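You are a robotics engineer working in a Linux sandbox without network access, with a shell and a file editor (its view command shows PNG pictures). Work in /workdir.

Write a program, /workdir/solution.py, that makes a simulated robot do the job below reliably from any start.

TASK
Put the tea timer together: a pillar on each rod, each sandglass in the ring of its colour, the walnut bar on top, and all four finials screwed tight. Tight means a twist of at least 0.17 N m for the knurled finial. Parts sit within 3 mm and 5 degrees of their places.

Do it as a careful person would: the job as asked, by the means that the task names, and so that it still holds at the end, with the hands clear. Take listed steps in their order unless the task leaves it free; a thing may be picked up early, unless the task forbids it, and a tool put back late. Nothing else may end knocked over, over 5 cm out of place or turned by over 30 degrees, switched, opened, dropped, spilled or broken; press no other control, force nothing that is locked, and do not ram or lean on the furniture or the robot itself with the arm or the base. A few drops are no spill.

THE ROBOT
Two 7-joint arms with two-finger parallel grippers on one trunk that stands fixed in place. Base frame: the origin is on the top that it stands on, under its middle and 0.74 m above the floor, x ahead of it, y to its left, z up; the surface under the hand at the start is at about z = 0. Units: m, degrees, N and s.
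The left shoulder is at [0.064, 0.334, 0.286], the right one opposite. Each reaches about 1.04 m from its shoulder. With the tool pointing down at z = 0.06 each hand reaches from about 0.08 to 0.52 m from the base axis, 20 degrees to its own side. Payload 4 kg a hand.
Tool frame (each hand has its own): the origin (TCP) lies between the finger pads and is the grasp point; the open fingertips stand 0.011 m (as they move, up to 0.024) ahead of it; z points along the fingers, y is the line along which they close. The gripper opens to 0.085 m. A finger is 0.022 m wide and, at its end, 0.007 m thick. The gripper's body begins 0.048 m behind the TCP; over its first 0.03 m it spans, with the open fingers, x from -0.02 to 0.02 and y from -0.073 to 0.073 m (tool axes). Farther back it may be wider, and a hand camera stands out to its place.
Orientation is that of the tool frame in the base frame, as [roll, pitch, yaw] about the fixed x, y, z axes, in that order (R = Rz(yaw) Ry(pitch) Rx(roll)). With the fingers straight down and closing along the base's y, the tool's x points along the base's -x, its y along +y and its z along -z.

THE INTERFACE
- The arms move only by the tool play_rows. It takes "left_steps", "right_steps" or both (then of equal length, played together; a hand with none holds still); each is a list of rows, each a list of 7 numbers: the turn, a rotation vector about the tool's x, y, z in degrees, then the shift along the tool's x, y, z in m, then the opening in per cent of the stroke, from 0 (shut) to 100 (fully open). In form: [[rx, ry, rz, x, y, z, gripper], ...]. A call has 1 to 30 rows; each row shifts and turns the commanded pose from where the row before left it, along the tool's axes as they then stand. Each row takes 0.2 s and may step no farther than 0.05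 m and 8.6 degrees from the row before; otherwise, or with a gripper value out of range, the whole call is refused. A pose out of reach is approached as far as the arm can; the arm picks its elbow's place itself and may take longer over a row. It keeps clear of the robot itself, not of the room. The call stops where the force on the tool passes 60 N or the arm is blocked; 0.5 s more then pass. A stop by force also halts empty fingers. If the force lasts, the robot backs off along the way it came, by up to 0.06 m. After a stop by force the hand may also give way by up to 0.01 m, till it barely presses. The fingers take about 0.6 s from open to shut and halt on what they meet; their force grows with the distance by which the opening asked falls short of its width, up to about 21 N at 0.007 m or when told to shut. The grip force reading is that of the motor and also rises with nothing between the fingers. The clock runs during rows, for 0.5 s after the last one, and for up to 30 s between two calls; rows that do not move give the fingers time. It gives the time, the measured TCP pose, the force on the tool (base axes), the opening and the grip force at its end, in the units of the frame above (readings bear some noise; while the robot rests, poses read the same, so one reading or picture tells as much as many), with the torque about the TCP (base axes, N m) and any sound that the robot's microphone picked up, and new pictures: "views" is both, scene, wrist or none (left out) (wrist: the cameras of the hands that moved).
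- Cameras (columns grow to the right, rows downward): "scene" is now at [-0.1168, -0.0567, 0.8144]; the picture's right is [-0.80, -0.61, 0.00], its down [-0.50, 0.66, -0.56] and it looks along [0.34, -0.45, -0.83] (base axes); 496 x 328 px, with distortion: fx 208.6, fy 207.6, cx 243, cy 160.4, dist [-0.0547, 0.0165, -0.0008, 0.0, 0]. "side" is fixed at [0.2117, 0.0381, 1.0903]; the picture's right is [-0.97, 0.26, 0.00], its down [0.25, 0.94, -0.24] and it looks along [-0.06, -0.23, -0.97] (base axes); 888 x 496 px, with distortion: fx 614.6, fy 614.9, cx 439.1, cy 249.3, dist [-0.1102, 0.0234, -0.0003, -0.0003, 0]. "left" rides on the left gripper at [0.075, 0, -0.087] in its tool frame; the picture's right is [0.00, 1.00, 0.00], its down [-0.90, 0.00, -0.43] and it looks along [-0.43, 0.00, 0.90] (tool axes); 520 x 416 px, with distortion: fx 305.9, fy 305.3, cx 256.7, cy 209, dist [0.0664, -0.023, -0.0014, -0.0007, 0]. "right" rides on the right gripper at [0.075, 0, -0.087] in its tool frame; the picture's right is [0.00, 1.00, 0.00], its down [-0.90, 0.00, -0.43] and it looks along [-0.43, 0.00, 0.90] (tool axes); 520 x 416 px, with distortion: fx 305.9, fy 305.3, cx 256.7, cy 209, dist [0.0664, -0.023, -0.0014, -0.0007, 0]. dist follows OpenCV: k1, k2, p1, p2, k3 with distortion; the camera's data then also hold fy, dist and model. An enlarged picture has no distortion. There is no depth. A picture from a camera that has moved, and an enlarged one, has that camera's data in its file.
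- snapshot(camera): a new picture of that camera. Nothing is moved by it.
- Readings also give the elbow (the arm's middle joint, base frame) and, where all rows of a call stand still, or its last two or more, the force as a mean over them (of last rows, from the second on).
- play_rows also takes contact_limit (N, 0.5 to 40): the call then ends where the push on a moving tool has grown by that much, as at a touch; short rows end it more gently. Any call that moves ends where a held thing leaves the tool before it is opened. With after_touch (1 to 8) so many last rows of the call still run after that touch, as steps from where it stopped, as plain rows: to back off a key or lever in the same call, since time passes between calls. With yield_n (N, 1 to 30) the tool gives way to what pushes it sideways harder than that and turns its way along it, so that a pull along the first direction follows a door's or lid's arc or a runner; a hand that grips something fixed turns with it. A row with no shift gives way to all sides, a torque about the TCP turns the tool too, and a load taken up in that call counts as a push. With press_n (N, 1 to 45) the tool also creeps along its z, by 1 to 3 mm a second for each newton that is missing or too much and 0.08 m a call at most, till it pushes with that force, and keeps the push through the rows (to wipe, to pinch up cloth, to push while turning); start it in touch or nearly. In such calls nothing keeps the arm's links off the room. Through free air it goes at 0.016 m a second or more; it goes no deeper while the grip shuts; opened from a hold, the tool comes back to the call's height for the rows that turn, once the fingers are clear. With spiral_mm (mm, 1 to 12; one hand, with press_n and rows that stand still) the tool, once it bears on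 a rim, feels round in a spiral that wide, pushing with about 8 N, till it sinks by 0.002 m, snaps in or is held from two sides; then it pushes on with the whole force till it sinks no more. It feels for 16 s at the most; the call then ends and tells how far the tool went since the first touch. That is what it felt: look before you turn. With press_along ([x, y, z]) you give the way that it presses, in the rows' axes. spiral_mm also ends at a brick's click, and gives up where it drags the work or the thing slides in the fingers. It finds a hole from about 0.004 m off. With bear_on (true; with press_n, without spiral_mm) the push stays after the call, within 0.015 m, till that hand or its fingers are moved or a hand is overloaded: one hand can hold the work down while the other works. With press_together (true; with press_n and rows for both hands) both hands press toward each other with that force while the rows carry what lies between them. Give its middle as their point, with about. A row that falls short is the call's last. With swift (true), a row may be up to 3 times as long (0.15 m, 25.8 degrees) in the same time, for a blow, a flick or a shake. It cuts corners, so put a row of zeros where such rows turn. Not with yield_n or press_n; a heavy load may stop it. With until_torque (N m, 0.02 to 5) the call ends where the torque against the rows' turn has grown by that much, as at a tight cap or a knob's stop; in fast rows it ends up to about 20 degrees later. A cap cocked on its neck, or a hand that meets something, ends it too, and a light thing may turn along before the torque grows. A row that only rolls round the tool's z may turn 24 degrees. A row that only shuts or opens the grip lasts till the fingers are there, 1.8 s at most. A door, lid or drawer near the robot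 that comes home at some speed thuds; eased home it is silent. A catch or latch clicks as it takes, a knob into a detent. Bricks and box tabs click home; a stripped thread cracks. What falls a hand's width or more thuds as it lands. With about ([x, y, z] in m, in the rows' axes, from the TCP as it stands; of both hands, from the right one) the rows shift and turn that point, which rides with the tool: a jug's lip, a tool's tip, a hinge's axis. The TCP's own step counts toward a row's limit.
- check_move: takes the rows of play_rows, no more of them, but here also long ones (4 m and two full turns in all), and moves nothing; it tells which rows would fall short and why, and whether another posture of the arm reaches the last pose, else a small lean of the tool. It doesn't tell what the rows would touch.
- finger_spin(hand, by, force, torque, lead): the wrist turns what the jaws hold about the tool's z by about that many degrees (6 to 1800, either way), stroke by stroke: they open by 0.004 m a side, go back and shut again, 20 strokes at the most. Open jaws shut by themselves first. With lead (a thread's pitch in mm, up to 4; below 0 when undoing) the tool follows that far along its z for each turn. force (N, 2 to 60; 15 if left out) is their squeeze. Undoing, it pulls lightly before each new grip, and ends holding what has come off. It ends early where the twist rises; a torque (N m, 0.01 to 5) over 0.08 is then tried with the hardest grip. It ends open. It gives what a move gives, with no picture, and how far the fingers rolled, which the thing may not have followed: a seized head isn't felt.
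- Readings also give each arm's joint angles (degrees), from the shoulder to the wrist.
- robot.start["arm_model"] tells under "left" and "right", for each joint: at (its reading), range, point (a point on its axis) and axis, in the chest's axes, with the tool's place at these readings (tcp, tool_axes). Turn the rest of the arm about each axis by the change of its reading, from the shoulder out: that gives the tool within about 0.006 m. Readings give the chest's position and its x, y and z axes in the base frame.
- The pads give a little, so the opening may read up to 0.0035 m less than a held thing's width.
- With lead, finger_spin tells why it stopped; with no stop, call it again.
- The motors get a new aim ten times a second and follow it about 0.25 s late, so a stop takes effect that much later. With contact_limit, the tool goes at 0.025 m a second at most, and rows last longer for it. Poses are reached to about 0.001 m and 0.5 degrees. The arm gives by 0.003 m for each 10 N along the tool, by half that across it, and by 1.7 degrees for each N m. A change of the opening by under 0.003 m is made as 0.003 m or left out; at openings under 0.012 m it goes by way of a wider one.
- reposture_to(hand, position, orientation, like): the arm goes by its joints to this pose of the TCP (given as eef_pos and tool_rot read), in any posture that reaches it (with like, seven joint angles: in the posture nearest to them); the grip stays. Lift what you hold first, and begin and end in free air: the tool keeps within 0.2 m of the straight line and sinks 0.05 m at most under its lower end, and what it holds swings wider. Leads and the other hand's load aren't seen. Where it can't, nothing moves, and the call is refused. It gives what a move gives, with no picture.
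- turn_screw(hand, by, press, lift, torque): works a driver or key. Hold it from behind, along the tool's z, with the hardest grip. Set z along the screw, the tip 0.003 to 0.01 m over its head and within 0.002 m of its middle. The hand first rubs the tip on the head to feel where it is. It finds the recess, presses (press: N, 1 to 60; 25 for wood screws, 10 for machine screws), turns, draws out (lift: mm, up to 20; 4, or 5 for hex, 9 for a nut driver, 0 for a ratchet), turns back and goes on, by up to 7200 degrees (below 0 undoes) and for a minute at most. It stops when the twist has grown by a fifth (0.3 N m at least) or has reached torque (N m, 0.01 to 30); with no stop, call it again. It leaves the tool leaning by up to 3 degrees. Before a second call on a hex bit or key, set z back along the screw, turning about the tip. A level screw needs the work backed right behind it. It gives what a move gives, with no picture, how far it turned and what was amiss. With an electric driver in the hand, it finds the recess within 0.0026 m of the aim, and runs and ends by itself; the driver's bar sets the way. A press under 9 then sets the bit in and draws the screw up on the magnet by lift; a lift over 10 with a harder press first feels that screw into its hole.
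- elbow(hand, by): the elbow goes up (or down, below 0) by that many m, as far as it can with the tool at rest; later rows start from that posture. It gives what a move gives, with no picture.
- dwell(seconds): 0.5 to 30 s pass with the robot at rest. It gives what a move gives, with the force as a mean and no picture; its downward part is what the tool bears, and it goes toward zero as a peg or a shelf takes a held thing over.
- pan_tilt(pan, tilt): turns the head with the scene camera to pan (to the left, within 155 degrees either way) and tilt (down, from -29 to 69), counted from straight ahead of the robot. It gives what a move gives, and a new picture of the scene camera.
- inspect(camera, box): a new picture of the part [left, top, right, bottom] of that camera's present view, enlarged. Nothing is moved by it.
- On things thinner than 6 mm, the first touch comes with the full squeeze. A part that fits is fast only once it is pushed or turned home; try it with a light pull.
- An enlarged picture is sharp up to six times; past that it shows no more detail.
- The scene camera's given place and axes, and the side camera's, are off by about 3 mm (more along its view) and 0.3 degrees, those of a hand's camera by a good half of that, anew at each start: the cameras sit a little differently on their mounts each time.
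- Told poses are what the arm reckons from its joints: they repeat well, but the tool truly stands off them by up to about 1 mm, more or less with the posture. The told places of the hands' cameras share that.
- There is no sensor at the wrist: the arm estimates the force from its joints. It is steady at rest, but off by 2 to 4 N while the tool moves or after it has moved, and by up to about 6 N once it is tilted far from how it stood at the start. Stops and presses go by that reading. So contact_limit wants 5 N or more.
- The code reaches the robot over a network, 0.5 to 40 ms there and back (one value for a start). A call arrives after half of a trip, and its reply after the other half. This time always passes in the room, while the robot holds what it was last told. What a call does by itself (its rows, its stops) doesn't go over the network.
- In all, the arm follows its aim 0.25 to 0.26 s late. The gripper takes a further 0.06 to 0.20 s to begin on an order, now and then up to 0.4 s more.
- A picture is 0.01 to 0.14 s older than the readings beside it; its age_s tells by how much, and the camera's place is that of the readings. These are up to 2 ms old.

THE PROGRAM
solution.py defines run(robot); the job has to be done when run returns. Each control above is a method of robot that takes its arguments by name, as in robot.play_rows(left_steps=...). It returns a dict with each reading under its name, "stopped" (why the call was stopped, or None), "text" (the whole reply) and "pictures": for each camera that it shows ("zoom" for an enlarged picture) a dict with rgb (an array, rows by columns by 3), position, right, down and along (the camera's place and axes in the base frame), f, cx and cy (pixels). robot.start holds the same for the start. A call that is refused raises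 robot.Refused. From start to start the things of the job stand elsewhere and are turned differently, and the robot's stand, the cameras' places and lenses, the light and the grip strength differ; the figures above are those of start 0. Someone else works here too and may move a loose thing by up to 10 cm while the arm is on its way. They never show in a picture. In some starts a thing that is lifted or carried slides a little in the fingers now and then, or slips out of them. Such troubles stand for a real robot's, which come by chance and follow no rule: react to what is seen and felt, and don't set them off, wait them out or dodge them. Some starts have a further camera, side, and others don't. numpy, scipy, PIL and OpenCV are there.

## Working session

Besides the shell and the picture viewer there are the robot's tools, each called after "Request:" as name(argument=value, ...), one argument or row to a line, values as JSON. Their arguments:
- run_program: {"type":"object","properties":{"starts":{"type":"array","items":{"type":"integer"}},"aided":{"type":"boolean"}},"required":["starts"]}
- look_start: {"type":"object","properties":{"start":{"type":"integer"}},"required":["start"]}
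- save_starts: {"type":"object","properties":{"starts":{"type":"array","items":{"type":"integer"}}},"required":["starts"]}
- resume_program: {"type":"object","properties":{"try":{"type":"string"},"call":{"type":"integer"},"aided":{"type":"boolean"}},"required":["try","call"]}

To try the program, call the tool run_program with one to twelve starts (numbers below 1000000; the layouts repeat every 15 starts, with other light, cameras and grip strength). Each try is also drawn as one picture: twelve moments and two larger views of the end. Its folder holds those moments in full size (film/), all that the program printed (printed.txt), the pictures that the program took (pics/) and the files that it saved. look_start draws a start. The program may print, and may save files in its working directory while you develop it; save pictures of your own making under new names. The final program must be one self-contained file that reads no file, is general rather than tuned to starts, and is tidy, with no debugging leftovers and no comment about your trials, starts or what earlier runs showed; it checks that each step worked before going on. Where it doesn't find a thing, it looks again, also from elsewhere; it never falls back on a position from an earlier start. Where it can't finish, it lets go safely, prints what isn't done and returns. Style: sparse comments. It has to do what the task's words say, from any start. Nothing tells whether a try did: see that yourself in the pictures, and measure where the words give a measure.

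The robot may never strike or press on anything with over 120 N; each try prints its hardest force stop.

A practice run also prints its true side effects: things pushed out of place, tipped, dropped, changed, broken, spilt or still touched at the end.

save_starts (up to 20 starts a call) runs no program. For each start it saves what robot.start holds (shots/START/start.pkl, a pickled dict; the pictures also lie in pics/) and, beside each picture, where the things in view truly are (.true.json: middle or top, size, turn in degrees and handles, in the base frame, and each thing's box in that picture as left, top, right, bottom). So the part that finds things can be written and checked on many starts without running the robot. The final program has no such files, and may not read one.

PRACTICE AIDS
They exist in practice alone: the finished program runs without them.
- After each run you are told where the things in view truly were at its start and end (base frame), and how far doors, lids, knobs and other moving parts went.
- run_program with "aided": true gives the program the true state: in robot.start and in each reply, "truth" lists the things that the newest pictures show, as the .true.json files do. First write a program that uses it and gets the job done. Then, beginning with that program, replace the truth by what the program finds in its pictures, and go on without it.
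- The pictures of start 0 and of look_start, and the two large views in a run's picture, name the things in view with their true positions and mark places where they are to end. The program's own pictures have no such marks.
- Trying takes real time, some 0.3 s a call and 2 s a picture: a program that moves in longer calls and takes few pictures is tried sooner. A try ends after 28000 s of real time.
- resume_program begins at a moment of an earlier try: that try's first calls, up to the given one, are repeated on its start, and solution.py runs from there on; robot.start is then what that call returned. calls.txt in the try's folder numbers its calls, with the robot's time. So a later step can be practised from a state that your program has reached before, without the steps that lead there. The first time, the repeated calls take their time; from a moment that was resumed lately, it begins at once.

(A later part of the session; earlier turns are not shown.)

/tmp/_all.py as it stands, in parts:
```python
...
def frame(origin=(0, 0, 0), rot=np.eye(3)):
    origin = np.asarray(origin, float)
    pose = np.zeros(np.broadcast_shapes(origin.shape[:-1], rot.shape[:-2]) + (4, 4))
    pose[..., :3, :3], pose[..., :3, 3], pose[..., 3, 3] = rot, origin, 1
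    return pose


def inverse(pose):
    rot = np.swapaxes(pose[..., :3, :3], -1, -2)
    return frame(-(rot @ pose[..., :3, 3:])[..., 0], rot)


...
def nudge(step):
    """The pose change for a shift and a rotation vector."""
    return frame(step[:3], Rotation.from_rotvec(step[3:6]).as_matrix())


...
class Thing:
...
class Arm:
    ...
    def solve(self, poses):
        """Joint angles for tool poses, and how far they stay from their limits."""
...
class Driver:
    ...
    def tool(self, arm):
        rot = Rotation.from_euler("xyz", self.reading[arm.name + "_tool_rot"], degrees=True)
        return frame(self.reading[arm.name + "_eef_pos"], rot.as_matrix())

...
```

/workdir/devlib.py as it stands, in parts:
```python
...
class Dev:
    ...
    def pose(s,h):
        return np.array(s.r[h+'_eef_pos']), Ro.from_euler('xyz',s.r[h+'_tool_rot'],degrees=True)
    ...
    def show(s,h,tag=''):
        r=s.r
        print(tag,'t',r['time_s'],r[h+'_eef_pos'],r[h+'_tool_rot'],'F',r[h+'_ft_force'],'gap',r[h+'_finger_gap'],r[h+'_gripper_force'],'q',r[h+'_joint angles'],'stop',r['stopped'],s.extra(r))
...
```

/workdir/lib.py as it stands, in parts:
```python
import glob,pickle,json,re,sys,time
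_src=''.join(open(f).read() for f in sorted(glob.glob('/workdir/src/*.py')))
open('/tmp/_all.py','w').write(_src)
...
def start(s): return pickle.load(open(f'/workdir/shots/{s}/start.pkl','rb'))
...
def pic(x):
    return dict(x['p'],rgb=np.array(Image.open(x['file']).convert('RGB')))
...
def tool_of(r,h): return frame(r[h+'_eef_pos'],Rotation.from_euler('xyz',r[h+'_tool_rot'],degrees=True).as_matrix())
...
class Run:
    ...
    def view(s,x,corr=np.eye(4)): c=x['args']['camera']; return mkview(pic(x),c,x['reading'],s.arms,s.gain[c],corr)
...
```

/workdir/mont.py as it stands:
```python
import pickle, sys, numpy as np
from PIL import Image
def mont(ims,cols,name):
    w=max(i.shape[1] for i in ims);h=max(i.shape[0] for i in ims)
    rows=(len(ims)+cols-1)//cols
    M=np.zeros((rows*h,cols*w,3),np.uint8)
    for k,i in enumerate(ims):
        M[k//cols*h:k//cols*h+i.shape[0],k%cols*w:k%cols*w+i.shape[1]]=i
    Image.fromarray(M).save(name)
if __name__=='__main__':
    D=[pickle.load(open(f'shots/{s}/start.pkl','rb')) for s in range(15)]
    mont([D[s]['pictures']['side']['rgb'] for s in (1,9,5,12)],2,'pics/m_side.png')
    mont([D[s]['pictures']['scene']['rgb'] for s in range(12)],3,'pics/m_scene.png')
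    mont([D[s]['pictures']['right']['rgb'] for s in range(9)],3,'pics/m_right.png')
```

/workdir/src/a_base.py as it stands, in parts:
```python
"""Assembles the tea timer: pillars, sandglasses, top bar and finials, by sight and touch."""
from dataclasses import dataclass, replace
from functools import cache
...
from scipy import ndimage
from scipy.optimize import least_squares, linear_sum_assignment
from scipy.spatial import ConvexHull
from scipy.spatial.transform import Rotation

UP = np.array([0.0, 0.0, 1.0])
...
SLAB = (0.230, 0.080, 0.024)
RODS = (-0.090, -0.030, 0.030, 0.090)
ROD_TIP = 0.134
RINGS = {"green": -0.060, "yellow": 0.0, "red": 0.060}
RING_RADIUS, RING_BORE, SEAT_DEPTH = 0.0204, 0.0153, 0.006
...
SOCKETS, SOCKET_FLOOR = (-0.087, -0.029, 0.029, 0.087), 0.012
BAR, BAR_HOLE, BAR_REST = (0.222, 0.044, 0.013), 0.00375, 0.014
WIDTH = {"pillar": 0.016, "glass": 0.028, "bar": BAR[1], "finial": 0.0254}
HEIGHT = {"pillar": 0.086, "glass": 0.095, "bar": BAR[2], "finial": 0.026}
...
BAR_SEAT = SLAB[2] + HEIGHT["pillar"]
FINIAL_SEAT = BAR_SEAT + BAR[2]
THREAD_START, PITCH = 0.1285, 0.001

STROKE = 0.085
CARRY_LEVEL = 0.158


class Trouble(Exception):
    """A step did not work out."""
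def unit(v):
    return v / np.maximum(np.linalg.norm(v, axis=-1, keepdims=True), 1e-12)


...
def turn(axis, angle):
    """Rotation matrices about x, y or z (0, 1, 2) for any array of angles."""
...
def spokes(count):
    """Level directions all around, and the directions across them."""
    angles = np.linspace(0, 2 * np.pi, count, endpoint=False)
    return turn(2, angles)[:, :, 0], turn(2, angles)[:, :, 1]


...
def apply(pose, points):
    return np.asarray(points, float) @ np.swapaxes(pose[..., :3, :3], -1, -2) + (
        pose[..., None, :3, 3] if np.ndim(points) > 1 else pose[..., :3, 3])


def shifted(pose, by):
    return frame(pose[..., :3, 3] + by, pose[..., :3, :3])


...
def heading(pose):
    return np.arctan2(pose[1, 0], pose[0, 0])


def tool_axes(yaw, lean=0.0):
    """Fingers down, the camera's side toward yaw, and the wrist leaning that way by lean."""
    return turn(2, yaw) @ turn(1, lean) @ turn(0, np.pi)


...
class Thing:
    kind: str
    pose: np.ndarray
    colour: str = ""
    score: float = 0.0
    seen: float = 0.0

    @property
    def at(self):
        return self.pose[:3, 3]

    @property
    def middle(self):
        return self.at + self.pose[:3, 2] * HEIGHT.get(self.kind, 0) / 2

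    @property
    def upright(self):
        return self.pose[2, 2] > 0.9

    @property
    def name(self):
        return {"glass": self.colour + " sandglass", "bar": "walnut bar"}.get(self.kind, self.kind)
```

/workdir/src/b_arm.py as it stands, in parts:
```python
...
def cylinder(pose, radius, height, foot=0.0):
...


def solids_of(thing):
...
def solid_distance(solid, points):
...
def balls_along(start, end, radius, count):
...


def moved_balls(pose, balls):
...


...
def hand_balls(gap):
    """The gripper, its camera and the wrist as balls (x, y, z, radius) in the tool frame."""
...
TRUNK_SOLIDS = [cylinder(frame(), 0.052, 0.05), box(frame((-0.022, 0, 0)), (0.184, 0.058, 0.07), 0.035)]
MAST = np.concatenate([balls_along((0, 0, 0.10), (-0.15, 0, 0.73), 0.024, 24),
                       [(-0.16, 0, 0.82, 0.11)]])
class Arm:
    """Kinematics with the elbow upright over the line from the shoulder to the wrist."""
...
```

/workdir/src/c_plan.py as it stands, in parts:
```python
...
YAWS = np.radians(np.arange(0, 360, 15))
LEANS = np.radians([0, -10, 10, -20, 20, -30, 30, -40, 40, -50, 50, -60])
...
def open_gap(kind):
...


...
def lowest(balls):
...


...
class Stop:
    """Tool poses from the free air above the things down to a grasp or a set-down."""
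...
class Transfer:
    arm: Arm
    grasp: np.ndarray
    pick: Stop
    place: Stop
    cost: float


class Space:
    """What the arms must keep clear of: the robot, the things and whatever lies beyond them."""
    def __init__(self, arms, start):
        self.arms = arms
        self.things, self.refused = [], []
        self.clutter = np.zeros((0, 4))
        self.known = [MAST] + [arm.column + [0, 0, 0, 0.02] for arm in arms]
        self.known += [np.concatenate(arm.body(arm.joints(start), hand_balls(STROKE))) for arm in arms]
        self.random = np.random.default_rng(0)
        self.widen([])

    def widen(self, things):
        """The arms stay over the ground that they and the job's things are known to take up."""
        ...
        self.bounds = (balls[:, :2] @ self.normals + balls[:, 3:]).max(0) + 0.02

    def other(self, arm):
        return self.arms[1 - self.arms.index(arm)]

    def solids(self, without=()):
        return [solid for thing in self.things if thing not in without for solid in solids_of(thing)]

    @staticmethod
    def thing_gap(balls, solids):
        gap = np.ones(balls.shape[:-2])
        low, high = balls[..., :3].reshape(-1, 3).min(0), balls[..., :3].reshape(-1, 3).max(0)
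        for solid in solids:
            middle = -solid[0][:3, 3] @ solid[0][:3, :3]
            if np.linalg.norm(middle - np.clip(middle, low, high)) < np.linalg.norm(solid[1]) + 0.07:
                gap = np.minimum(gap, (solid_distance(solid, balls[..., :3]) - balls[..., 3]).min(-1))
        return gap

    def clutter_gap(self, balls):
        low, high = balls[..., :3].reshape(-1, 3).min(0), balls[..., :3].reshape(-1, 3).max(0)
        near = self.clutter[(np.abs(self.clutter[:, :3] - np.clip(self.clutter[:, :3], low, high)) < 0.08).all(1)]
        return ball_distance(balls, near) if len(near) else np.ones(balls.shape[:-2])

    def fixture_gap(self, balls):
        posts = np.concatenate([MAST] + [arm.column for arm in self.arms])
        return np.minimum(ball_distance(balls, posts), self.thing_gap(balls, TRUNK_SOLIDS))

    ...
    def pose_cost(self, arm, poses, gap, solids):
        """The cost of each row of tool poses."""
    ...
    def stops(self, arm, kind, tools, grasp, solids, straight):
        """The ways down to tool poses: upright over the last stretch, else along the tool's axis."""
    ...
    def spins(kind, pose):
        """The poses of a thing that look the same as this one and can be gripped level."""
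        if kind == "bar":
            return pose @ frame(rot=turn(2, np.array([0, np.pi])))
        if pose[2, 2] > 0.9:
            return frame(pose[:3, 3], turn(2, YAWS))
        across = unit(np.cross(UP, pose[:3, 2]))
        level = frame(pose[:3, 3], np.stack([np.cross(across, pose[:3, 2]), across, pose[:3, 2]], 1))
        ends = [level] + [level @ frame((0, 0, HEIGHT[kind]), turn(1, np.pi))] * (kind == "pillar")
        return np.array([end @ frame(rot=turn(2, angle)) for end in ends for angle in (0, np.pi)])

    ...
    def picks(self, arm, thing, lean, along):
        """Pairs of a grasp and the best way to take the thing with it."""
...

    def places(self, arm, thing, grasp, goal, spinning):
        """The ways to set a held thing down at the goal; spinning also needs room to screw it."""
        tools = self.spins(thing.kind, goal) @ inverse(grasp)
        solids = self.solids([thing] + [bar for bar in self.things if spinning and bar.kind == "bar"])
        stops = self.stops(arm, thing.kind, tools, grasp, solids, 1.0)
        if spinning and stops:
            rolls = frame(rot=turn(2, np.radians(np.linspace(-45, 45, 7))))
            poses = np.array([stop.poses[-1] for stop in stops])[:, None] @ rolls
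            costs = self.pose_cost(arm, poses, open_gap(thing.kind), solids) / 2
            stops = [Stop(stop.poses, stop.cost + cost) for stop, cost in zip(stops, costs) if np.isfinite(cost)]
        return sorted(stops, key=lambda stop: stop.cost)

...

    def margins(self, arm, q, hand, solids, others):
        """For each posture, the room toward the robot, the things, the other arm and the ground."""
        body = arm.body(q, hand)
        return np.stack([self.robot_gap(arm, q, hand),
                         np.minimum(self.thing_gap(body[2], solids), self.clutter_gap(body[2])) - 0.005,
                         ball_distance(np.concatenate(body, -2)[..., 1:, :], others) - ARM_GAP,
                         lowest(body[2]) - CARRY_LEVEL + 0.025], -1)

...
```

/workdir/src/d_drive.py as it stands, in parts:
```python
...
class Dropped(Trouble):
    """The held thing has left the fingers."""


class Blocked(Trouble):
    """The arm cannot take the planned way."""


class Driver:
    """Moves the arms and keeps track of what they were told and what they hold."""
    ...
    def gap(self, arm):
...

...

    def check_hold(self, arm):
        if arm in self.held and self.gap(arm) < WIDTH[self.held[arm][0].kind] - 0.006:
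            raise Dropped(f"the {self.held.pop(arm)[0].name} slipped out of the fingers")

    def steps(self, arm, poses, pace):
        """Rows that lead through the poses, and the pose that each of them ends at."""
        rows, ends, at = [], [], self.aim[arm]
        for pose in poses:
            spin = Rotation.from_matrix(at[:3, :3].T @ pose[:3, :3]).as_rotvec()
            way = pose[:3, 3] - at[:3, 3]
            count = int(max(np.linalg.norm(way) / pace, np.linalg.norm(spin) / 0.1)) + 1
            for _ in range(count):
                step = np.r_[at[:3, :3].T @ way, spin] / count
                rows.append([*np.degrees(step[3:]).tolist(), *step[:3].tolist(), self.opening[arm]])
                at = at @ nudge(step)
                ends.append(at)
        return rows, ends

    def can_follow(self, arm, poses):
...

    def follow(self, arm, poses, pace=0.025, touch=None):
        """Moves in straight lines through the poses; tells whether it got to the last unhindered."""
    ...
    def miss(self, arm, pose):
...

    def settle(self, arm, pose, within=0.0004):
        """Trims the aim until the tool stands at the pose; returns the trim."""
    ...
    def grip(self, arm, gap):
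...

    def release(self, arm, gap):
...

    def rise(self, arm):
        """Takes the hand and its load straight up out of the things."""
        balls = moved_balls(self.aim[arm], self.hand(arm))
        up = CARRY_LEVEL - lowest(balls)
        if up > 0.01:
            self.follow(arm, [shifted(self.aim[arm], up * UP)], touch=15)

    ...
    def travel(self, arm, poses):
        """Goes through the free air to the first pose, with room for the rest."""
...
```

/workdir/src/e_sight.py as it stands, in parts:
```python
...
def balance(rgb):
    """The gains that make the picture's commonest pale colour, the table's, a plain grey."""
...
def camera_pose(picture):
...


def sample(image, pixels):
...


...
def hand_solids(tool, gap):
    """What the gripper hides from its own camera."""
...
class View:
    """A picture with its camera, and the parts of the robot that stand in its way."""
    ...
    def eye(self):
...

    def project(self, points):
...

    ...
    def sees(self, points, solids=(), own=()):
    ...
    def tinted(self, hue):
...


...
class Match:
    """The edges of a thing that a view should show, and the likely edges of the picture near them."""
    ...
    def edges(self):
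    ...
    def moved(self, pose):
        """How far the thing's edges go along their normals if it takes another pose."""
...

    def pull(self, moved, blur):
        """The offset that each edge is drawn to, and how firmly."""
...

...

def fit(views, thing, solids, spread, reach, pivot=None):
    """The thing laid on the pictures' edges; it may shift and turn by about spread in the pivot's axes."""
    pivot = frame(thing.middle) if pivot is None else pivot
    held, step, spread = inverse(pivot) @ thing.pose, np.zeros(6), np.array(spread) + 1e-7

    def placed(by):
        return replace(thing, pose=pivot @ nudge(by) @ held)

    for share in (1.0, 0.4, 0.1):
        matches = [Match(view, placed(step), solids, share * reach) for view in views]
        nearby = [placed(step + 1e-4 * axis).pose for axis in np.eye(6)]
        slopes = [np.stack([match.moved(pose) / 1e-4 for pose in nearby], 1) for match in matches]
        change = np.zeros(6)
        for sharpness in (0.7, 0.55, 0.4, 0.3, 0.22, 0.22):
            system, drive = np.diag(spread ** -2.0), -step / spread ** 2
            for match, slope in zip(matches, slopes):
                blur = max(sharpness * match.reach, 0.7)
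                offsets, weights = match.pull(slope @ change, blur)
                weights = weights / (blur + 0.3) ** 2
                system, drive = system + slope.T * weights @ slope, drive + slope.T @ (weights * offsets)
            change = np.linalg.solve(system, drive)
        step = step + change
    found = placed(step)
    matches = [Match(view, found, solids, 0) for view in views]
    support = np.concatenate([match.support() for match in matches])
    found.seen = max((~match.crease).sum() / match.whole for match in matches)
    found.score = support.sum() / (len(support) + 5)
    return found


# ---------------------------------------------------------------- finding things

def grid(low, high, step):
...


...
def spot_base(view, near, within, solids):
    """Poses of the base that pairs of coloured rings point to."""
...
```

```bash
cd /workdir; cat > dbg.py <<'E'
from lib import *
R=Run('007_start0')
for x in R.S[:12]:
    p=x['p']; print(x['n'],x['tag'],x['control'],x['args'],pic(x)['rgb'].shape,{k:(np.round(v,3) if not isinstance(v,str) else v) for k,v in p.items() if k in('f','cx','cy','along','age_s')})
print(start(0)['pictures']['scene'].keys(), start(0).keys())
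print(R.S[0]['truth'][0])
E
python3 dbg.py; cat runs/007_start0/calls.txt | head -5; ls runs/007_start0
```

```text
1 survey inspect {'camera': 'scene', 'box': [60, 40, 260, 172]} (324, 496, 3) {'along': array([ 0.34 , -0.447, -0.827]), 'f': np.float64(489.9), 'cx': np.float64(451.7), 'cy': np.float64(295.6), 'age_s': np.float64(0.027)}
2 survey inspect {'camera': 'scene', 'box': [230, 40, 430, 172]} (324, 496, 3) {'along': array([ 0.34 , -0.447, -0.827]), 'f': np.float64(489.6), 'cx': np.float64(34.5), 'cy': np.float64(295.6), 'age_s': np.float64(0.027)}
3 survey inspect {'camera': 'scene', 'box': [60, 150, 260, 282]} (324, 496, 3) {'along': array([ 0.34 , -0.447, -0.827]), 'f': np.float64(488.1), 'cx': np.float64(451.4), 'cy': np.float64(24.9), 'age_s': np.float64(0.014)}
4 survey inspect {'camera': 'scene', 'box': [230, 150, 430, 282]} (324, 496, 3) {'along': array([ 0.34 , -0.447, -0.827]), 'f': np.float64(487.7), 'cx': np.float64(34.7), 'cy': np.float64(24.9), 'age_s': np.float64(0.024)}
7 gate pillar snapshot {'camera': 'left'} (416, 520, 3) {'along': array([-0.112,  0.413, -0.904]), 'f': np.float64(305.9), 'cx': np.float64(256.7), 'cy': np.float64(209.0), 'age_s': np.float64(0.017)}
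10 near pillar snapshot {'camera': 'left'} (416, 520, 3) {'along': array([-0.111,  0.414, -0.903]), 'f': np.float64(305.9), 'cx': np.float64(256.7), 'cy': np.float64(209.0), 'age_s': np.float64(0.037)}
14 lifted pillar snapshot {'camera': 'left'} (416, 520, 3) {'along': array([-0.111,  0.414, -0.903]), 'f': np.float64(305.9), 'cx': np.float64(256.7), 'cy': np.float64(209.0), 'age_s': np.float64(0.045)}
15 lifted pillar inspect {'camera': 'left', 'box': [149, 116, 365, 289]} (417, 520, 3) {'along': array([-0.111,  0.414, -0.903]), 'f': np.float64(740.4), 'cx': np.float64(258.9), 'cy': np.float64(223.8), 'age_s': np.float64(0.022)}
18 hover pillar snapshot {'camera': 'left'} (416, 520, 3) {'along': array([-0.111,  0.414, -0.903]), 'f': np.float64(305.9), 'cx': np.float64(256.7), 'cy': np.float64(209.0), 'age_s': np.float64(0.029)}
19 hover pillar inspect {'camera': 'left', 'box': [149, 98, 365, 271]} (417, 520, 3) {'along': array([-0.111,  0.414, -0.903]), 'f': np.float64(741.4), 'cx': np.float64(258.9), 'cy': np.float64(266.9), 'age_s': np.float64(0.029)}
26 placed pillar snapshot {'camera': 'left'} (416, 520, 3) {'along': array([-0.111,  0.414, -0.903]), 'f': np.float64(305.9), 'cx': np.float64(256.7), 'cy': np.float64(209.0), 'age_s': np.float64(0.038)}
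30 gate pillar snapshot {'camera': 'right'} (416, 520, 3) {'along': array([-0.215, -0.375, -0.902]), 'f': np.float64(305.9), 'cx': np.float64(256.7), 'cy': np.float64(209.0), 'age_s': np.float64(0.037)}
dict_keys(['position', 'right', 'down', 'along', 'f', 'cx', 'cy', 'fy', 'dist', 'model', 'age_s', 'rgb']) dict_keys(['stopped', 'text', 'time_s', 'left_eef_pos', 'left_tool_rot', 'left_ft_force', 'left_torque', 'left_finger_gap', 'left_gripper_force', 'left_joint angles', 'left_elbow', 'right_eef_pos', 'right_tool_rot', 'right_ft_force', 'right_torque', 'right_finger_gap', 'right_gripper_force', 'right_joint angles', 'right_elbow', 'chest position', 'chest axes', 'head pan, tilt', 'pictures', 'arm_model'])
{'name': 'brass pillar', 'centre': [0.069, -0.222, 0.055], 'size': [0.016, 0.016, 0.086], 'yaw': -41.0, 'tilt': 0, 'foot_top_z': [0.012, 0.098]}
1 0.1 s inspect
2 0.1 s inspect
3 0.1 s inspect
4 0.1 s inspect
5 2.1 s play_rows
calls.txt
film
film.png
log.txt
pics
printed.txt
shots.pkl
solution.py
```

```bash
cd /workdir; python3 - <<'E'
import re
def sub(f,a,b):
    s=open(f).read(); assert s.count(a)==1,(f,a,s.count(a)); open(f,'w').write(s.replace(a,b))
f='src/e_sight.py'; s=open(f).read()
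i=s.index('def fit(views'); j=s.index('# ---------------------------------------------------------------- finding things')
s=s[:i]+'''def adjust(views, placed, solids, spread, reach):
    """The step, of about the given spread, for which placed(view, step) lies on each view's edges."""
    step, spread = np.zeros(len(spread)), np.array(spread) + 1e-7
    for share in (1.0, 0.4, 0.1):
        matches = [Match(view, placed(view, step), solids, share * reach) for view in views]
        slopes = [np.stack([match.moved(placed(match.view, step + 1e-4 * axis).pose) / 1e-4
                            for axis in np.eye(len(step))], 1) for match in matches]
        change = np.zeros(len(step))
        for sharpness in (0.7, 0.55, 0.4, 0.3, 0.22, 0.22):
            system, drive = np.diag(spread ** -2.0), -step / spread ** 2
            for match, slope in zip(matches, slopes):
                blur = max(sharpness * match.reach, 0.7)
                offsets, weights = match.pull(slope @ change, blur)
                weights = weights / (blur + 0.3) ** 2
                system, drive = system + slope.T * weights @ slope, drive + slope.T @ (weights * offsets)
            change = np.linalg.solve(system, drive)
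        step = step + change
    return step


def rated(view, thing, solids):
    """The thing with the share of its outline that is in sight, and how well the picture bears that out."""
    support = (match := Match(view, thing, solids, 0)).support()
    return replace(thing, seen=len(support) / match.whole, score=support.sum() / (len(support) + 5))


def fit(view, thing, solids, spread, reach, pivot=None):
    """The thing laid on the picture's edges; it may shift and turn by about spread in the pivot's axes."""
    pivot = frame(thing.middle) if pivot is None else pivot

    def placed(_, step):
        return replace(thing, pose=pivot @ nudge(step) @ inverse(pivot) @ thing.pose)

    return rated(view, placed(view, adjust([view], placed, solids, spread, reach)), solids)


'''+s[j:]
open(f,'w').write(s)
E
cat > t3.py <<'E'
from lib import *
# calibration-free look at in-hand fits: full picture against close-up
for s in (0,1,2,7,9,13):
    R=Run(f'007_start{s}'); out={}
    for x in R.S:
        if x['tag'].split()[0] in('lifted','hover'):
            cam=x['args']['camera']; kind,col,g=x['held'][cam]; tool=tool_of(x['reading'],cam); v=R.view(x)
            t=Thing(kind,tool@g,col)
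            f=fit(v,t,[],(.003,.002,.004,.01,.08,.01*(kind=='bar')),.006,tool)
            d=inverse(tool)@f.pose@inverse(g); foot=(inverse(tool)@f.pose)[:3,3]-g[:3,3]
            out.setdefault((cam,kind,x['control']),[]).append(np.r_[foot*1e3,np.degrees(Rotation.from_matrix(d[:3,:3]).as_rotvec()),f.score,f.seen])
    for k,v in sorted(out.items()):
        v=np.array(v); print(s,*[a[:4] for a in k],len(v),'mean',v.mean(0).round(2),'sd',v.std(0)[:5].round(2),'minscore',v[:,6].min().round(2))
E
python3 t3.py | cut -c1-170
```

```text
0 left pill insp 2 mean [ 0.79  1.74  0.79 -0.46  0.89  0.    0.43  0.45] sd [0.6  0.05 1.6  0.05 0.25] minscore 0.35
0 left pill snap 2 mean [ 0.38  1.54  1.41 -0.43  0.33  0.    0.59  0.83] sd [0.02 0.01 0.01 0.   0.07] minscore 0.53
0 righ pill insp 2 mean [ 0.15 -0.48  1.04  0.06  0.23  0.    0.35  0.46] sd [0.14 0.   1.15 0.   0.4 ] minscore 0.33
0 righ pill snap 2 mean [ 0.4  -0.7   0.22  0.25  0.23  0.    0.67  0.78] sd [0.21 0.09 0.15 0.02 0.03] minscore 0.66
1 left bar insp 2 mean [-0.41  0.74 -2.39 -0.1   0.22 -0.01  0.65  0.26] sd [0.01 0.01 0.22 0.14 0.23] minscore 0.61
1 left bar snap 2 mean [-0.63  0.65 -2.41 -0.05 -0.01  0.04  0.75  0.49] sd [0.14 0.06 0.01 0.05 0.02] minscore 0.74
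1 left fini insp 6 mean [-1.38  0.83 -2.49 -0.23 -1.7   0.    0.67  0.81] sd [0.83 0.24 0.61 0.28 0.5 ] minscore 0.59
1 left fini snap 6 mean [-2.07  0.79 -1.53 -0.18 -1.23 -0.    0.66  0.82] sd [0.68 0.23 0.52 0.26 0.6 ] minscore 0.6
1 left glas insp 2 mean [-0.27  1.36 -2.67 -0.22  1.8   0.    0.74  0.42] sd [0.44 0.15 0.08 0.16 2.39] minscore 0.73
1 left glas snap 2 mean [-0.76  1.25 -1.65 -0.13 -1.23  0.    0.77  0.88] sd [0.07 0.21 0.17 0.01 0.12] minscore 0.76
1 righ glas insp 4 mean [-1.25 -1.53 -0.93  0.11 -0.82 -0.    0.75  0.55] sd [0.76 0.61 0.27 0.28 0.22] minscore 0.63
1 righ glas snap 4 mean [-1.73 -1.61  1.03  0.02 -0.31 -0.    0.68  0.87] sd [0.7  0.73 0.26 0.34 0.18] minscore 0.6
1 righ pill insp 8 mean [-0.03 -1.06 -0.03 -0.03  0.22 -0.    0.41  0.44] sd [0.46 0.93 1.01 0.34 0.93] minscore 0.18
1 righ pill snap 8 mean [-0.04 -1.57 -0.12  0.06  0.28 -0.    0.64  0.81] sd [0.32 0.13 0.3  0.08 0.08] minscore 0.58
2 left glas insp 2 mean [ 0.13 -0.2   0.25  0.09 -0.4  -0.    0.84  0.62] sd [0.2  0.16 0.03 0.03 0.02] minscore 0.82
2 left glas snap 2 mean [-0.2  -0.27  1.47  0.07 -0.19 -0.    0.82  0.86] sd [0.22 0.11 0.01 0.02 0.03] minscore 0.79
2 left pill insp 6 mean [0.62 0.29 0.78 0.08 0.15 0.   0.43 0.46] sd [0.44 0.67 0.82 0.12 0.24] minscore 0.27
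2 left pill snap 6 mean [ 0.79 -0.14  0.29  0.15  0.17  0.    0.63  0.76] sd [0.19 0.23 0.25 0.11 0.15] minscore 0.54
2 righ glas insp 2 mean [-1.3  -1.81 -0.36  0.26 -0.66 -0.    0.83  0.6 ] sd [0.3  0.03 0.53 0.02 0.1 ] minscore 0.8
2 righ glas snap 2 mean [-1.6  -1.99  0.9   0.27 -0.41 -0.    0.78  0.86] sd [0.15 0.14 0.   0.01 0.03] minscore 0.76
2 righ pill insp 2 mean [-0.27 -1.8   0.23  0.36 -0.66  0.    0.36  0.45] sd [0.04 0.3  0.67 0.35 1.21] minscore 0.35
2 righ pill snap 2 mean [-0.12 -2.1  -0.3   0.3   0.09 -0.    0.59  0.81] sd [0.12 0.23 0.29 0.06 0.01] minscore 0.59
7 left glas insp 3 mean [-4.56 -0.76 -3.47 -0.32 -1.98 -0.    0.59  0.57] sd [1.06 0.16 1.38 0.05 0.97] minscore 0.47
7 left glas snap 3 mean [-5.26 -1.1   1.28 -0.35 -0.89  0.    0.61  0.87] sd [1.95 0.58 0.58 0.38 0.86] minscore 0.44
7 left pill insp 4 mean [-3.13 -1.15  0.92 -0.22 -1.13 -0.    0.45  0.42] sd [0.58 0.08 0.58 0.18 0.96] minscore 0.34
7 left pill snap 4 mean [-2.74 -1.37  0.23 -0.11  0.32 -0.    0.63  0.8 ] sd [0.22 0.08 0.37 0.15 0.12] minscore 0.57
7 righ pill insp 4 mean [ 0.52 -2.52 -0.03  0.26  0.17 -0.    0.38  0.44] sd [0.5  0.33 0.6  0.08 0.63] minscore 0.35
7 righ pill snap 4 mean [ 0.52 -2.69 -0.1   0.07  0.42 -0.    0.62  0.82] sd [0.35 0.35 0.16 0.27 0.14] minscore 0.56
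9 left glas insp 2 mean [-2.65  0.03  0.45  0.63 -0.62 -0.    0.81  0.61] sd [0.27 0.21 0.4  0.01 0.05] minscore 0.79
9 left glas snap 2 mean [-3.17 -0.15  2.16  0.77 -0.34 -0.    0.79  0.88] sd [0.05 0.14 0.08 0.   0.01] minscore 0.77
9 left pill insp 4 mean [-1.86  0.81  0.69  0.3  -0.43 -0.    0.48  0.43] sd [0.24 0.08 0.55 0.05 0.06] minscore 0.36
9 left pill snap 4 mean [-2.05  0.67  1.1   0.41 -0.05 -0.    0.62  0.84] sd [0.23 0.12 0.3  0.06 0.06] minscore 0.56
9 righ glas insp 2 mean [ 1.9   1.1  -2.75 -0.07  6.34  0.    0.76  0.42] sd [0.11 0.12 0.09 0.13 0.01] minscore 0.68
9 righ glas snap 2 mean [ 0.99  0.97 -1.03 -0.28 -0.42  0.    0.73  0.87] sd [0.11 0.1  0.09 0.06 0.01] minscore 0.73
9 righ pill insp 4 mean [ 0.75  0.33 -0.04  0.02  0.22 -0.    0.41  0.42] sd [0.53 0.92 0.85 0.17 0.56] minscore 0.28
9 righ pill snap 4 mean [ 1.22 -0.16 -1.39  0.17  0.31  0.    0.64  0.74] sd [0.32 0.49 0.27 0.18 0.09] minscore 0.56
13 righ glas insp 6 mean [ 0.1  -0.23  0.57 -0.2   0.62  0.    0.76  0.55] sd [0.4  0.44 0.98 0.11 2.41] minscore 0.62
13 righ glas snap 6 mean [-0.55 -0.38  2.43 -0.33 -0.13  0.    0.71  0.88] sd [0.23 0.38 1.11 0.13 0.26] minscore 0.65
13 righ pill insp 8 mean [-0.81 -0.75  1.72  0.17  0.09  0.    0.45  0.45] sd [0.8  0.4  1.08 0.28 0.73] minscore 0.31
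13 righ pill snap 8 mean [-0.5  -1.11  0.9   0.26  0.18  0.    0.66  0.82] sd [0.42 0.26 0.39 0.14 0.05] minscore 0.63
```

```bash
cd /workdir; cat > ed.py <<'E'
def sub(f,a,b):
    f='/workdir/'+(f if '/' in f or f.endswith('.py') else {'a':'src/a_base.py','b':'src/b_arm.py','c':'src/c_plan.py','d':'src/d_drive.py','e':'src/e_sight.py','f':'src/f_eyes.py','g':'src/g_job.py'}[f])
    s=open(f).read(); assert s.count(a)==1,(f,a,s.count(a)); open(f,'w').write(s.replace(a,b))
def span(f,a,b,new):
    """replace from the start of a up to (not including) b"""
    f='/workdir/'+(f if '/' in f or f.endswith('.py') else {'a':'src/a_base.py','b':'src/b_arm.py','c':'src/c_plan.py','d':'src/d_drive.py','e':'src/e_sight.py','f':'src/f_eyes.py','g':'src/g_job.py'}[f])
    s=open(f).read(); assert s.count(a)==1,(f,a,s.count(a)); i=s.index(a); j=s.index(b,i+1) if b else len(s); open(f,'w').write(s[:i]+new+s[j:])
E
python3 - <<'E'
from ed import *
sub('a','from scipy.optimize import least_squares, linear_sum_assignment\nfrom scipy.spatial import ConvexHull\n','from scipy.optimize import linear_sum_assignment\nfrom scipy.spatial import KDTree\n')
sub('a','''    seen: float = 0.0
''','''    seen: float = 0.0
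    support: "Thing | None" = None
''')
sub('c','self.clutter = np.zeros((0, 4))','self.clutter = KDTree(np.zeros((0, 3)))')
span('c','    def clutter_gap','    def fixture_gap','''    def clutter_gap(self, balls):
        return (self.clutter.query(balls[..., :3], distance_upper_bound=0.15)[0] - balls[..., 3] - 0.012).min(-1, initial=1)

''')
sub('c','''        if pose[2, 2] > 0.9:
            return frame(pose[:3, 3], turn(2, YAWS))''','''        if pose[2, 2] > 0.9:
            return frame(apply(pose, HEIGHT[kind] * UP) - HEIGHT[kind] * UP, turn(2, YAWS))''')
span('c','    def places(self','    def margins','''    def places(self, arm, thing, grasp, goal):
        """The ways to set a held thing down at the goal."""
        tools = self.spins(thing.kind, goal) @ inverse(grasp)
        return self.stops(arm, thing.kind, tools, grasp, self.solids([thing]), 1.0)

    def transfers(self, thing, goals, limit=np.inf):
        """For each goal, the cheapest way to bring the thing there in one grip, or None."""
        best, bars = [None] * len(goals), np.full(len(goals), limit)
        for lean in LEANS:
            for along in (0.0, -0.02, 0.02) if thing.kind == "bar" else (0.0,):
                price = 0.3 * (lean != 0) + 25 * abs(along) + (lean / np.radians(25 if thing.upright else 45)) ** 2
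                for arm in self.arms:
                    for grasp, pick in self.picks(arm, thing, lean, along) if price < bars.max(initial=0) else []:
                        for i in np.flatnonzero(price + pick.cost < bars):
                            for place in self.places(arm, thing, grasp, goals[i])[:1]:
                                cost = price + pick.cost + place.cost
                                if cost < bars[i]:
                                    best[i], bars[i] = Transfer(arm, grasp, pick, cost), cost
        return best

    def rolls(self, arm, points, angles):
        """Upright tool poses at the points, with the wrist's last joint at each of the angles."""
        out = points - arm.shoulder
        return frame(points[..., None, :], tool_axes(np.arctan2(out[..., 1], out[..., 0])[..., None] - angles))

    def wrenches(self, arm, finial):
        """The way down to a finial on its rod, and the angle through which the hand can turn it at a time."""
        grasp, step = self.grasp("finial", frame(), 0.0, 0.0), np.radians(10)
        tools = self.rolls(arm, finial.at + inverse(grasp)[:3, 3], np.arange(-12, 13) * step)
        solids = self.solids([finial] + [thing for thing in self.things if thing.kind == "bar"])
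        costs = self.pose_cost(arm, shifted(tools[:, None], [0.05 * UP, -0.005 * UP]), open_gap("finial"), solids)
        spans = [(costs[i:i + n + 1].max() + 30 / n, i, n) for n in range(5, 17) for i in range(len(costs) - n)]
        cost, first, count = min(spans)
        return Stop(shifted(tools[first], [0.05 * UP, 0 * UP]), cost), count * step

    def lookouts(self, arm, point, mount):
        """Tool poses, the best first, from which the hand's camera has the point before it."""
        leans, reaches = np.radians([0, -17, 20, -35, 35, -55]), np.array([0.3, 0.37, 0.46])
        yaw, lean, reach = [values.ravel() for values in np.meshgrid(YAWS[::2], leans, reaches)]
        axes = tool_axes(yaw, lean)
        ahead = apply(mount, reach[:, None] * unit(np.array([0, -0.15, 1])))
        poses = frame(point - (axes @ ahead[..., None])[..., 0], axes)
        sights = balls_along((poses @ mount)[:, :3, 3], np.broadcast_to(point, (len(poses), 3)), 0.01, 12)
        costs = self.pose_cost(arm, poses[:, None], STROKE, self.solids()) + 4 * reach + lean ** 2
        costs += 3 * (self.fixture_gap(sights[:, :-1]) < 0)
        costs[lowest(moved_balls(poses, hand_balls(STROKE))) < CARRY_LEVEL] = np.inf
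        return [Stop(poses[i:i + 1], costs[i]) for i in np.argsort(costs) if np.isfinite(costs[i])]

''')
sub('c','''    pick: Stop
    place: Stop
''','''    pick: Stop
''')
sub('c','''    def rolls(self, arm, points, angles):''','''    @staticmethod
    def rolls(arm, points, angles):''')
E
cat > src/f_eyes.py <<'E'


# ---------------------------------------------------------------- keeping track of things

WANTED = {("base", ""): 1, ("holder", ""): 1, ("bar", ""): 1, **{("glass", hue): 1 for hue in RINGS},
          ("pillar", ""): 4, ("finial", ""): 4}
PASS_MARK = {"base": 0.6, "holder": 0.52, "bar": 0.58, "glass": 0.4, "finial": 0.45, "pillar": 0.3}
CELL = 0.01
CELLS = grid((-0.5, -0.9), (1.0, 0.9), CELL)


def postures(kind):
    """The ways in which a loose thing can rest at the origin."""
    if kind in ("base", "holder", "bar"):
        return [frame(BAR_REST * UP)] * (kind == "bar") + [frame()]
    lying = frame((-HEIGHT[kind] / 2, 0, WIDTH[kind] / 2), turn(1, np.pi / 2))
    return [frame(), lying] + [frame(rot=turn(2, np.pi)) @ lying] * (kind == "finial")


def refit(view, thing, solids, reach):
    """A resting thing fitted anew, free to move as it could on what it rests on."""
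    is_long = thing.kind in ("base", "holder", "bar") or not thing.upright
    tilt = 0.02 if thing.kind == "pillar" and thing.upright else 0.003
    return fit(view, thing, solids, (reach, reach, 0.001, tilt, tilt, 10 * reach * is_long), reach)


def convincing(thing, share=0.55):
    return thing.seen > share and thing.score > PASS_MARK[thing.kind]


def disc(radius):
    return np.linalg.norm(grid([-radius] * 2, [radius + CELL / 2] * 2, CELL), axis=-1) < radius + 0.003


class Ground:
    """What a run of views shows of the table: where it is bare, and what else stands on it."""

    def __init__(self):
        self.views = []
        self.seen, self.bare, self.studied = np.zeros((3,) + CELLS.shape[:2], bool)

    def add(self, view, solids):
        seen = view.sees(CELLS, solids)
        self.views.append(view)
        self.seen |= seen
        self.bare |= seen & (sample(view.tinted("table"), view.project(CELLS)) > 0.5)
        self.studied |= ndimage.binary_erosion(seen & (np.linalg.norm(CELLS - view.eye, axis=-1) < 0.5), disc(0.02))

    def table(self):
        """The cells within the outline of the large bare stretches."""
        labels = ndimage.label(ndimage.binary_opening(self.bare, disc(0.02)))[0]
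        sizes = np.bincount(labels.ravel(), labels.ravel() > 0)
        cells = np.argwhere(sizes[labels] > max(0.08 * sizes.max(), 1))
        inside = np.zeros(labels.shape, np.uint8)
        if len(cells):
            cv2.fillConvexPoly(inside, cv2.convexHull(np.int32(cells[:, ::-1])), 1)
        return inside > 0

    @staticmethod
    def room(space):
        """Each cell's distance from the known things and the robot's feet."""
        feet = [cylinder(frame(arm.shoulder * [1, 1, 0]), 0.05, 0.1) for arm in space.arms] + TRUNK_SOLIDS
        return np.min([solid_distance(solid, CELLS + 0.015 * UP) for solid in space.solids() + feet], 0)

    def clutter(self, space):
        """Points in whatever stands on the table besides the known things."""
        taken = self.seen & ~self.bare & ndimage.binary_erosion(self.table(), disc(0.02)) & (self.room(space) > 0.025)
        feet = CELLS[ndimage.binary_opening(taken, np.ones((2, 2)))]
        points = feet[:, None] + np.arange(0.01, 0.24, 0.015)[:, None] * UP
        clear = np.any([view.sees(points) & (sample(view.tinted("table"), view.project(points)) > 0.5)
                        for view in self.views], 0)
        return points[np.cumsum(clear, 1) == 0]

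    def clearings(self, space, near, count):
        """Bare spots with room around them, the nearest first."""
        free = ndimage.binary_erosion(self.bare & self.table(), disc(0.04)) & (self.room(space) > 0.055)
        spots = CELLS[::4, ::4][free[::4, ::4]]
        return spots[np.argsort(np.linalg.norm(spots - near, axis=1))[:count]]

    def riddle(self, space, near):
        """The spot most likely to hold a missing thing; it then counts as studied."""
        open_cells = self.table() & ~self.studied & (self.room(space) > 0.005)
        promise = ndimage.gaussian_filter(open_cells * np.where(self.bare, 0.05, 1.0), 1.2) * open_cells
        promise = np.minimum(promise, 0.4) * np.exp(-np.linalg.norm(CELLS - near, axis=-1) / 0.15)
        spot = CELLS[np.unravel_index(promise.argmax(), promise.shape)]
        self.studied |= np.linalg.norm(CELLS - spot, axis=-1) < 0.04
        return spot


class Eyes:
    """Takes pictures, and keeps the list of things true to them."""

    def __init__(self, drive):
        self.drive, self.space = drive, drive.space
        pictures = drive.reading["pictures"]
        self.gains = {camera: [balance(picture["rgb"])] for camera, picture in pictures.items()}
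        self.corrections = {camera: np.eye(4) for camera in pictures}
        self.mounts = {arm: inverse(drive.tool(arm)) @ camera_pose(pictures[arm.name]) for arm in self.space.arms}
        self.ground, self.mirages = Ground(), []

    def view(self, camera, picture):
        drive, balls, solids = self.drive, [MAST[:-1] if camera == "scene" else MAST], list(TRUNK_SOLIDS)
        for arm in self.space.arms:
            if arm.name == camera:
                balls += [arm.column, drive.balls(arm)[:10]]
                solids += hand_solids(drive.tool(arm), drive.gap(arm))
            else:
                balls += [arm.column, drive.balls(arm)]
        for arm, (thing, grasp) in drive.held.items():
            thing.pose = drive.tool(arm) @ grasp
        return View(picture, np.concatenate(balls), solids, np.median(self.gains[camera], 0), self.corrections[camera])

    def snapshot(self, camera):
        picture = self.drive.call("snapshot", camera=camera)["pictures"][camera]
        self.gains[camera].append(balance(picture["rgb"]))
        return self.view(camera, picture)

    def panorama(self, zoom=2.8):
        """The head camera's view, pieced together from enlarged parts."""
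        whole = self.drive.call("snapshot", camera="scene")["pictures"]["scene"]
        size = np.array(whole["rgb"].shape[1::-1])
        focal, centre = zoom * whole["f"], zoom * np.array([whole["cx"], whole["cy"]])
        rgb = np.zeros((*np.int32(zoom * size[::-1]), 3), np.uint8)
        for share in np.ndindex(3, 3):
            corner = np.array(share) / 2 * (size - size / zoom)
            part = self.drive.call("inspect", camera="scene", box=np.int32([*corner, *corner + size / zoom]).tolist())
            part = part["pictures"]["zoom"]
            scale = focal / part["f"]
            onto = np.c_[scale * np.eye(2), centre - scale * np.array([part["cx"], part["cy"]])]
            cv2.warpAffine(part["rgb"], onto, rgb.shape[1::-1], rgb, borderMode=cv2.BORDER_TRANSPARENT)
        return self.view("scene", {**part, "rgb": rgb, "f": focal, "cx": centre[0], "cy": centre[1]})

    def look_at(self, point, eyes=()):
        """A view of the point by a free hand's camera, from a place away from the given ones."""
        drive = self.drive
        options = [(stop.cost + np.linalg.norm(drive.miss(arm, stop.poses[0])), arm, stop.poses)
                   for arm in self.space.arms if arm not in drive.held
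                   for stop in self.space.lookouts(arm, point, self.mounts[arm])
                   if all(np.linalg.norm((stop.poses[0] @ self.mounts[arm])[:3, 3] - eye) > 0.15 for eye in eyes)]
        for _, arm, poses in sorted(options, key=lambda option: option[0])[:4]:
            with suppress(Blocked):
                drive.travel(arm, poses)
                return self.snapshot(arm.name)
        return None

    def known(self, kind, colour=None):
        return [thing for thing in self.space.things if thing.kind == kind and colour in (None, thing.colour)]

    def missing(self):
        return [key for key, count in WANTED.items() if len(self.known(*key)) < count]

    def move(self, thing, pose):
        for rider in self.space.things:
            if rider.support is thing:
                rider.pose = pose @ inverse(thing.pose) @ rider.pose
        thing.pose = pose

    def forget(self, thing):
        self.space.things = [other for other in self.space.things if other is not thing]

    def finds(self, view, kind, colour, near, within, besides=None):
        """Things of a kind that the view shows apart from the known ones, the clearest first."""
        others = [thing for thing in self.space.things if thing is not besides and (
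            besides is None or thing.support is not besides)]
        solids = [solid for thing in others for solid in solids_of(thing)]
        if kind == "base":
            seeds = spot_base(view, near, within, solids)
        else:
            seeds = [seed for pose in postures(kind) for seed in spot(view, Thing(kind, pose, colour), near, within, solids, 6)]
        found = [refit(view, seed, solids, 0.008 if kind in ("base", "holder", "bar") else 0.005) for seed in seeds]
        found = [thing for thing in found if convincing(thing) and amid_table(view, thing, solids)]
        for holder in self.known("holder") if kind == "pillar" else []:
            seeds = [Thing(kind, holder.pose @ frame((x, 0, SOCKET_FLOOR)), support=holder) for x in SOCKETS]
            found += [refit(view, seed, solids, 0.004) for seed in seeds if np.abs(seed.at - near).max() < within]
        fresh = []
        for thing in sorted(found, key=lambda thing: -thing.score):
            rivals = [other for other in others + fresh if other.kind not in ("holder", "rest")]
            rivals += [other for other in self.mirages if other.kind == kind]
            if convincing(thing, 0.45) and all(np.hypot(*(thing.middle - other.middle)[:2]) > 0.018 for other in rivals):
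                fresh.append(thing)
        return fresh

    def track(self, view, thing):
        """Brings a thing's place up to date; tells whether the view shows it."""
        is_close = np.linalg.norm(thing.middle - view.eye) < 0.5
        found = refit(view, thing, self.space.solids([thing]), 0.004 if is_close else 0.008)
        if convincing(found, 0.25):
            if is_close:
                self.move(thing, found.pose)
            return True
        for found in self.finds(view, thing.kind, thing.colour, thing.at, 0.13, thing)[:1]:
            self.move(thing, found.pose)
            thing.support = found.support
            return True
        return False

    def review(self, view):
        """Tracks the loose things that the view should show well."""
        held = [thing for thing, _ in self.drive.held.values()]
        for thing in list(self.space.things):
            is_mounted = thing.support is not None and thing.support.kind == "base"
            if thing.kind != "rest" and thing not in held and not is_mounted:
                if rated(view, thing, self.space.solids([thing])).seen > 0.6:
                    self.track(view, thing)

    def take_in(self, view):
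        """Tracks the known things, adds missing ones and maps the ground."""
        self.review(view)
        for (kind, colour), count in WANTED.items():
            lacking = count - len(self.known(kind, colour))
            for thing in self.finds(view, kind, colour, CELLS.mean((0, 1)), 0.85)[:lacking] if lacking > 0 else []:
                self.space.things.append(thing)
                if kind == "bar" and thing.at[2] > BAR_REST / 2 and not self.known("rest"):
                    self.space.things.append(Thing("rest", shifted(thing.pose, -thing.at[2] * UP)))
        self.ground.add(view, self.space.solids())
        self.space.widen(self.space.things)
        self.space.clutter = KDTree(self.ground.clutter(self.space))

    def search(self, near=None):
        """Looks with every camera, then from elsewhere for as long as something is missing."""
        self.ground = Ground()
        if "side" in self.gains:
            self.take_in(self.snapshot("side"))
        self.take_in(self.panorama())
        for arm in self.space.arms:
            self.take_in(self.snapshot(arm.name))
        for pan in (-60, 0, 60):
            if not self.known("base"):
                self.drive.call("pan_tilt", pan=pan, tilt=60)
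                self.take_in(self.panorama())
        if near is None:
            near = np.mean([thing.at for thing in self.space.things] or [CELLS.mean((0, 1))], 0)
        for _ in range(14):
            view = self.look_at(self.ground.riddle(self.space, near)) if self.missing() else None
            if view:
                self.take_in(view)

    def calibrate(self, arm, base):
        """Finds how a hand's camera truly sits, from views of the base with the wrist rolled three ways."""
        points = np.concatenate([grid((-0.06, -0.06), (0.07, 0.07), 0.03).reshape(-1, 3) + z * UP for z in (0.21, 0.25)])
        poses = self.space.rolls(arm, base.at + points, np.radians(np.linspace(-100, 100, 9)))
        costs = self.space.pose_cost(arm, poses, STROKE, self.space.solids()) + 12 * np.linalg.norm(points - 0.2 * UP, axis=1)
        if not np.isfinite(costs.min()):
            return
        poses, views = poses[costs.argmin()], []
        self.drive.travel(arm, poses)
        for leg in (poses[:1], poses[1:5], poses[5:]):
            self.drive.follow(arm, leg)
            views.append(self.snapshot(arm.name))
            self.take_in(views[-1])

        def placed(view, step):
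            return replace(base, pose=view.pose @ inverse(nudge(step[6:])) @ inverse(view.pose) @ base.pose @ nudge(step))

        spread = [0.005, 0.005, 0.0005, 0.002, 0.002, 0.02] + [0.002] * 3 + [0.004] * 3
        step = adjust(views, placed, self.space.solids([base]), spread, 0.007)
        self.corrections[arm.name] = self.corrections[arm.name] @ nudge(step[6:])
        self.move(base, base.pose @ nudge(step))

    def gauge(self, arm, view):
        """Measures how the held thing sits in the fingers; tells whether the view shows it there."""
        (thing, grasp), tool = self.drive.held[arm], self.drive.tool(arm)
        solids, is_bar = self.space.solids([thing]), thing.kind == "bar"
        steady = fit(view, thing, solids, (0.001, 0.0003, 0.0005, 0.004, 0.01, 0.005 * is_bar), 0.003, tool)
        seeds = [replace(thing, pose=shifted(tool @ frame(rot=turn(1, tilt)) @ grasp, -drop * UP))
                 for tilt in (0, -0.12, 0.12) for drop in (0, 0.007)]
        slid = [fit(view, seed, solids, (0.004, 0.0003, 0.005, 0.004, 0.1, 0.005 * is_bar), 0.006, tool) for seed in seeds]
        found = max([replace(steady, score=steady.score + 0.04)] + slid, key=lambda thing: thing.score)
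        if convincing(found, 0.2):
            self.drive.held[arm], thing.pose = (thing, inverse(tool) @ found.pose), found.pose
        return convincing(found, 0.2)


def amid_table(view, thing, solids):
    """Whether the view shows mostly bare table around the thing."""
    reach = np.linalg.norm(solids_of(thing)[0][1][:2]) + 0.02 + 0.04 * (not thing.upright)
    points = thing.middle * [1, 1, 0] + reach * spokes(36)[0]
    points = points[view.sees(points, solids + solids_of(thing))]
    return (sample(view.tinted("table"), view.project(points)) > 0.5).sum() > 0.55 * len(points)
E
cat > src/g_job.py <<'E'


# ---------------------------------------------------------------- the job

@dataclass(eq=False)
class Slot:
    """A part's place on the base, and how far above it the part first meets its rod or ring."""
    kind: str
    colour: str
    seat: tuple
    mouth: float
    thing: Thing | None = None
    done: bool = False


def tool_for(kind, pose, grasp, near):
    """Of the tool poses that go with a thing's pose and a grasp, the nearest to the given one."""
    tools = Space.spins(kind, pose) @ inverse(grasp)
    return tools[np.abs(tools - near).sum((1, 2)).argmin()]


def strayed(pose, other, by):
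    return np.linalg.norm(pose[:3, 3] - other[:3, 3]) > by or np.abs(pose - other)[:3, :3].max() > 15 * by


class Job:
    def __init__(self, robot):
        self.space = Space([Arm(name, robot.start) for name in ("left", "right")], robot.start)
        self.drive = Driver(robot, self.space)
        self.eyes = Eyes(self.drive)
        self.base = None
        self.slots = [Slot("pillar", "", (x, 0, SLAB[2]), ROD_TIP - SLAB[2]) for x in RODS]
        self.slots += [Slot("glass", hue, (x, 0, SLAB[2] - SEAT_DEPTH), SEAT_DEPTH) for hue, x in RINGS.items()]
        self.slots += [Slot("bar", "", (0, 0, BAR_SEAT), ROD_TIP - BAR_SEAT)]
        self.slots += [Slot("finial", "", (x, 0, THREAD_START), ROD_TIP - THREAD_START) for x in RODS]

    def assemble(self):
        self.eyes.search()
        if not self.eyes.known("base"):
            raise Trouble("the base was not found")
        self.base = self.eyes.known("base")[0]
        for arm in self.space.arms:
            with suppress(Blocked):
                self.eyes.calibrate(arm, self.base)
        setbacks = 0
        for _ in range(70):
            pending = [slot for slot in self.slots if not slot.done]
            if not pending:
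                return
            try:
                self.advance([slot for slot in pending if slot.kind == pending[0].kind])
            except Trouble as trouble:
                setbacks += 1
                if setbacks > 12:
                    raise
                self.recover(trouble)

    def advance(self, slots):
        """Does the next step toward filling these slots."""
        for slot in slots:
            if slot.thing:
                return self.screw(slot)
        thing, plan, slot, spot = self.choose(slots)
        if self.take(thing, plan):
            self.put(plan.arm, slot, spot)

    def goal(self, slot):
        return self.base.pose @ frame(slot.seat)

    def choose(self, slots):
        """The part to move next and the way to do it, with its slot or else a spot to take it from again."""
        loose = [thing for thing in self.eyes.known(slots[0].kind) if thing.support is not self.base]
        if len(loose) < len(slots):
            self.eyes.search()
            loose = [thing for thing in self.eyes.known(slots[0].kind) if thing.support is not self.base]
        if not loose:
            raise Trouble(f"no {Thing(slots[0].kind, None, slots[0].colour).name} was found")
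        plans = {}
        for thing in loose:
            fitting = [slot for slot in slots if slot.colour == thing.colour]
            ways = self.space.transfers(thing, [self.goal(slot) for slot in fitting])
            plans.update({(thing, slot): way for slot, way in zip(fitting, ways)})
        costs = np.array([[getattr(plans.get((thing, slot), Transfer), "cost", 50) for slot in slots] for thing in loose])
        pairs = [(loose[i], slots[j]) for i, j in zip(*linear_sum_assignment(costs))]
        options = [(plans[pair].cost, pair[0], plans[pair], pair[1], None) for pair in pairs if plans.get(pair)]
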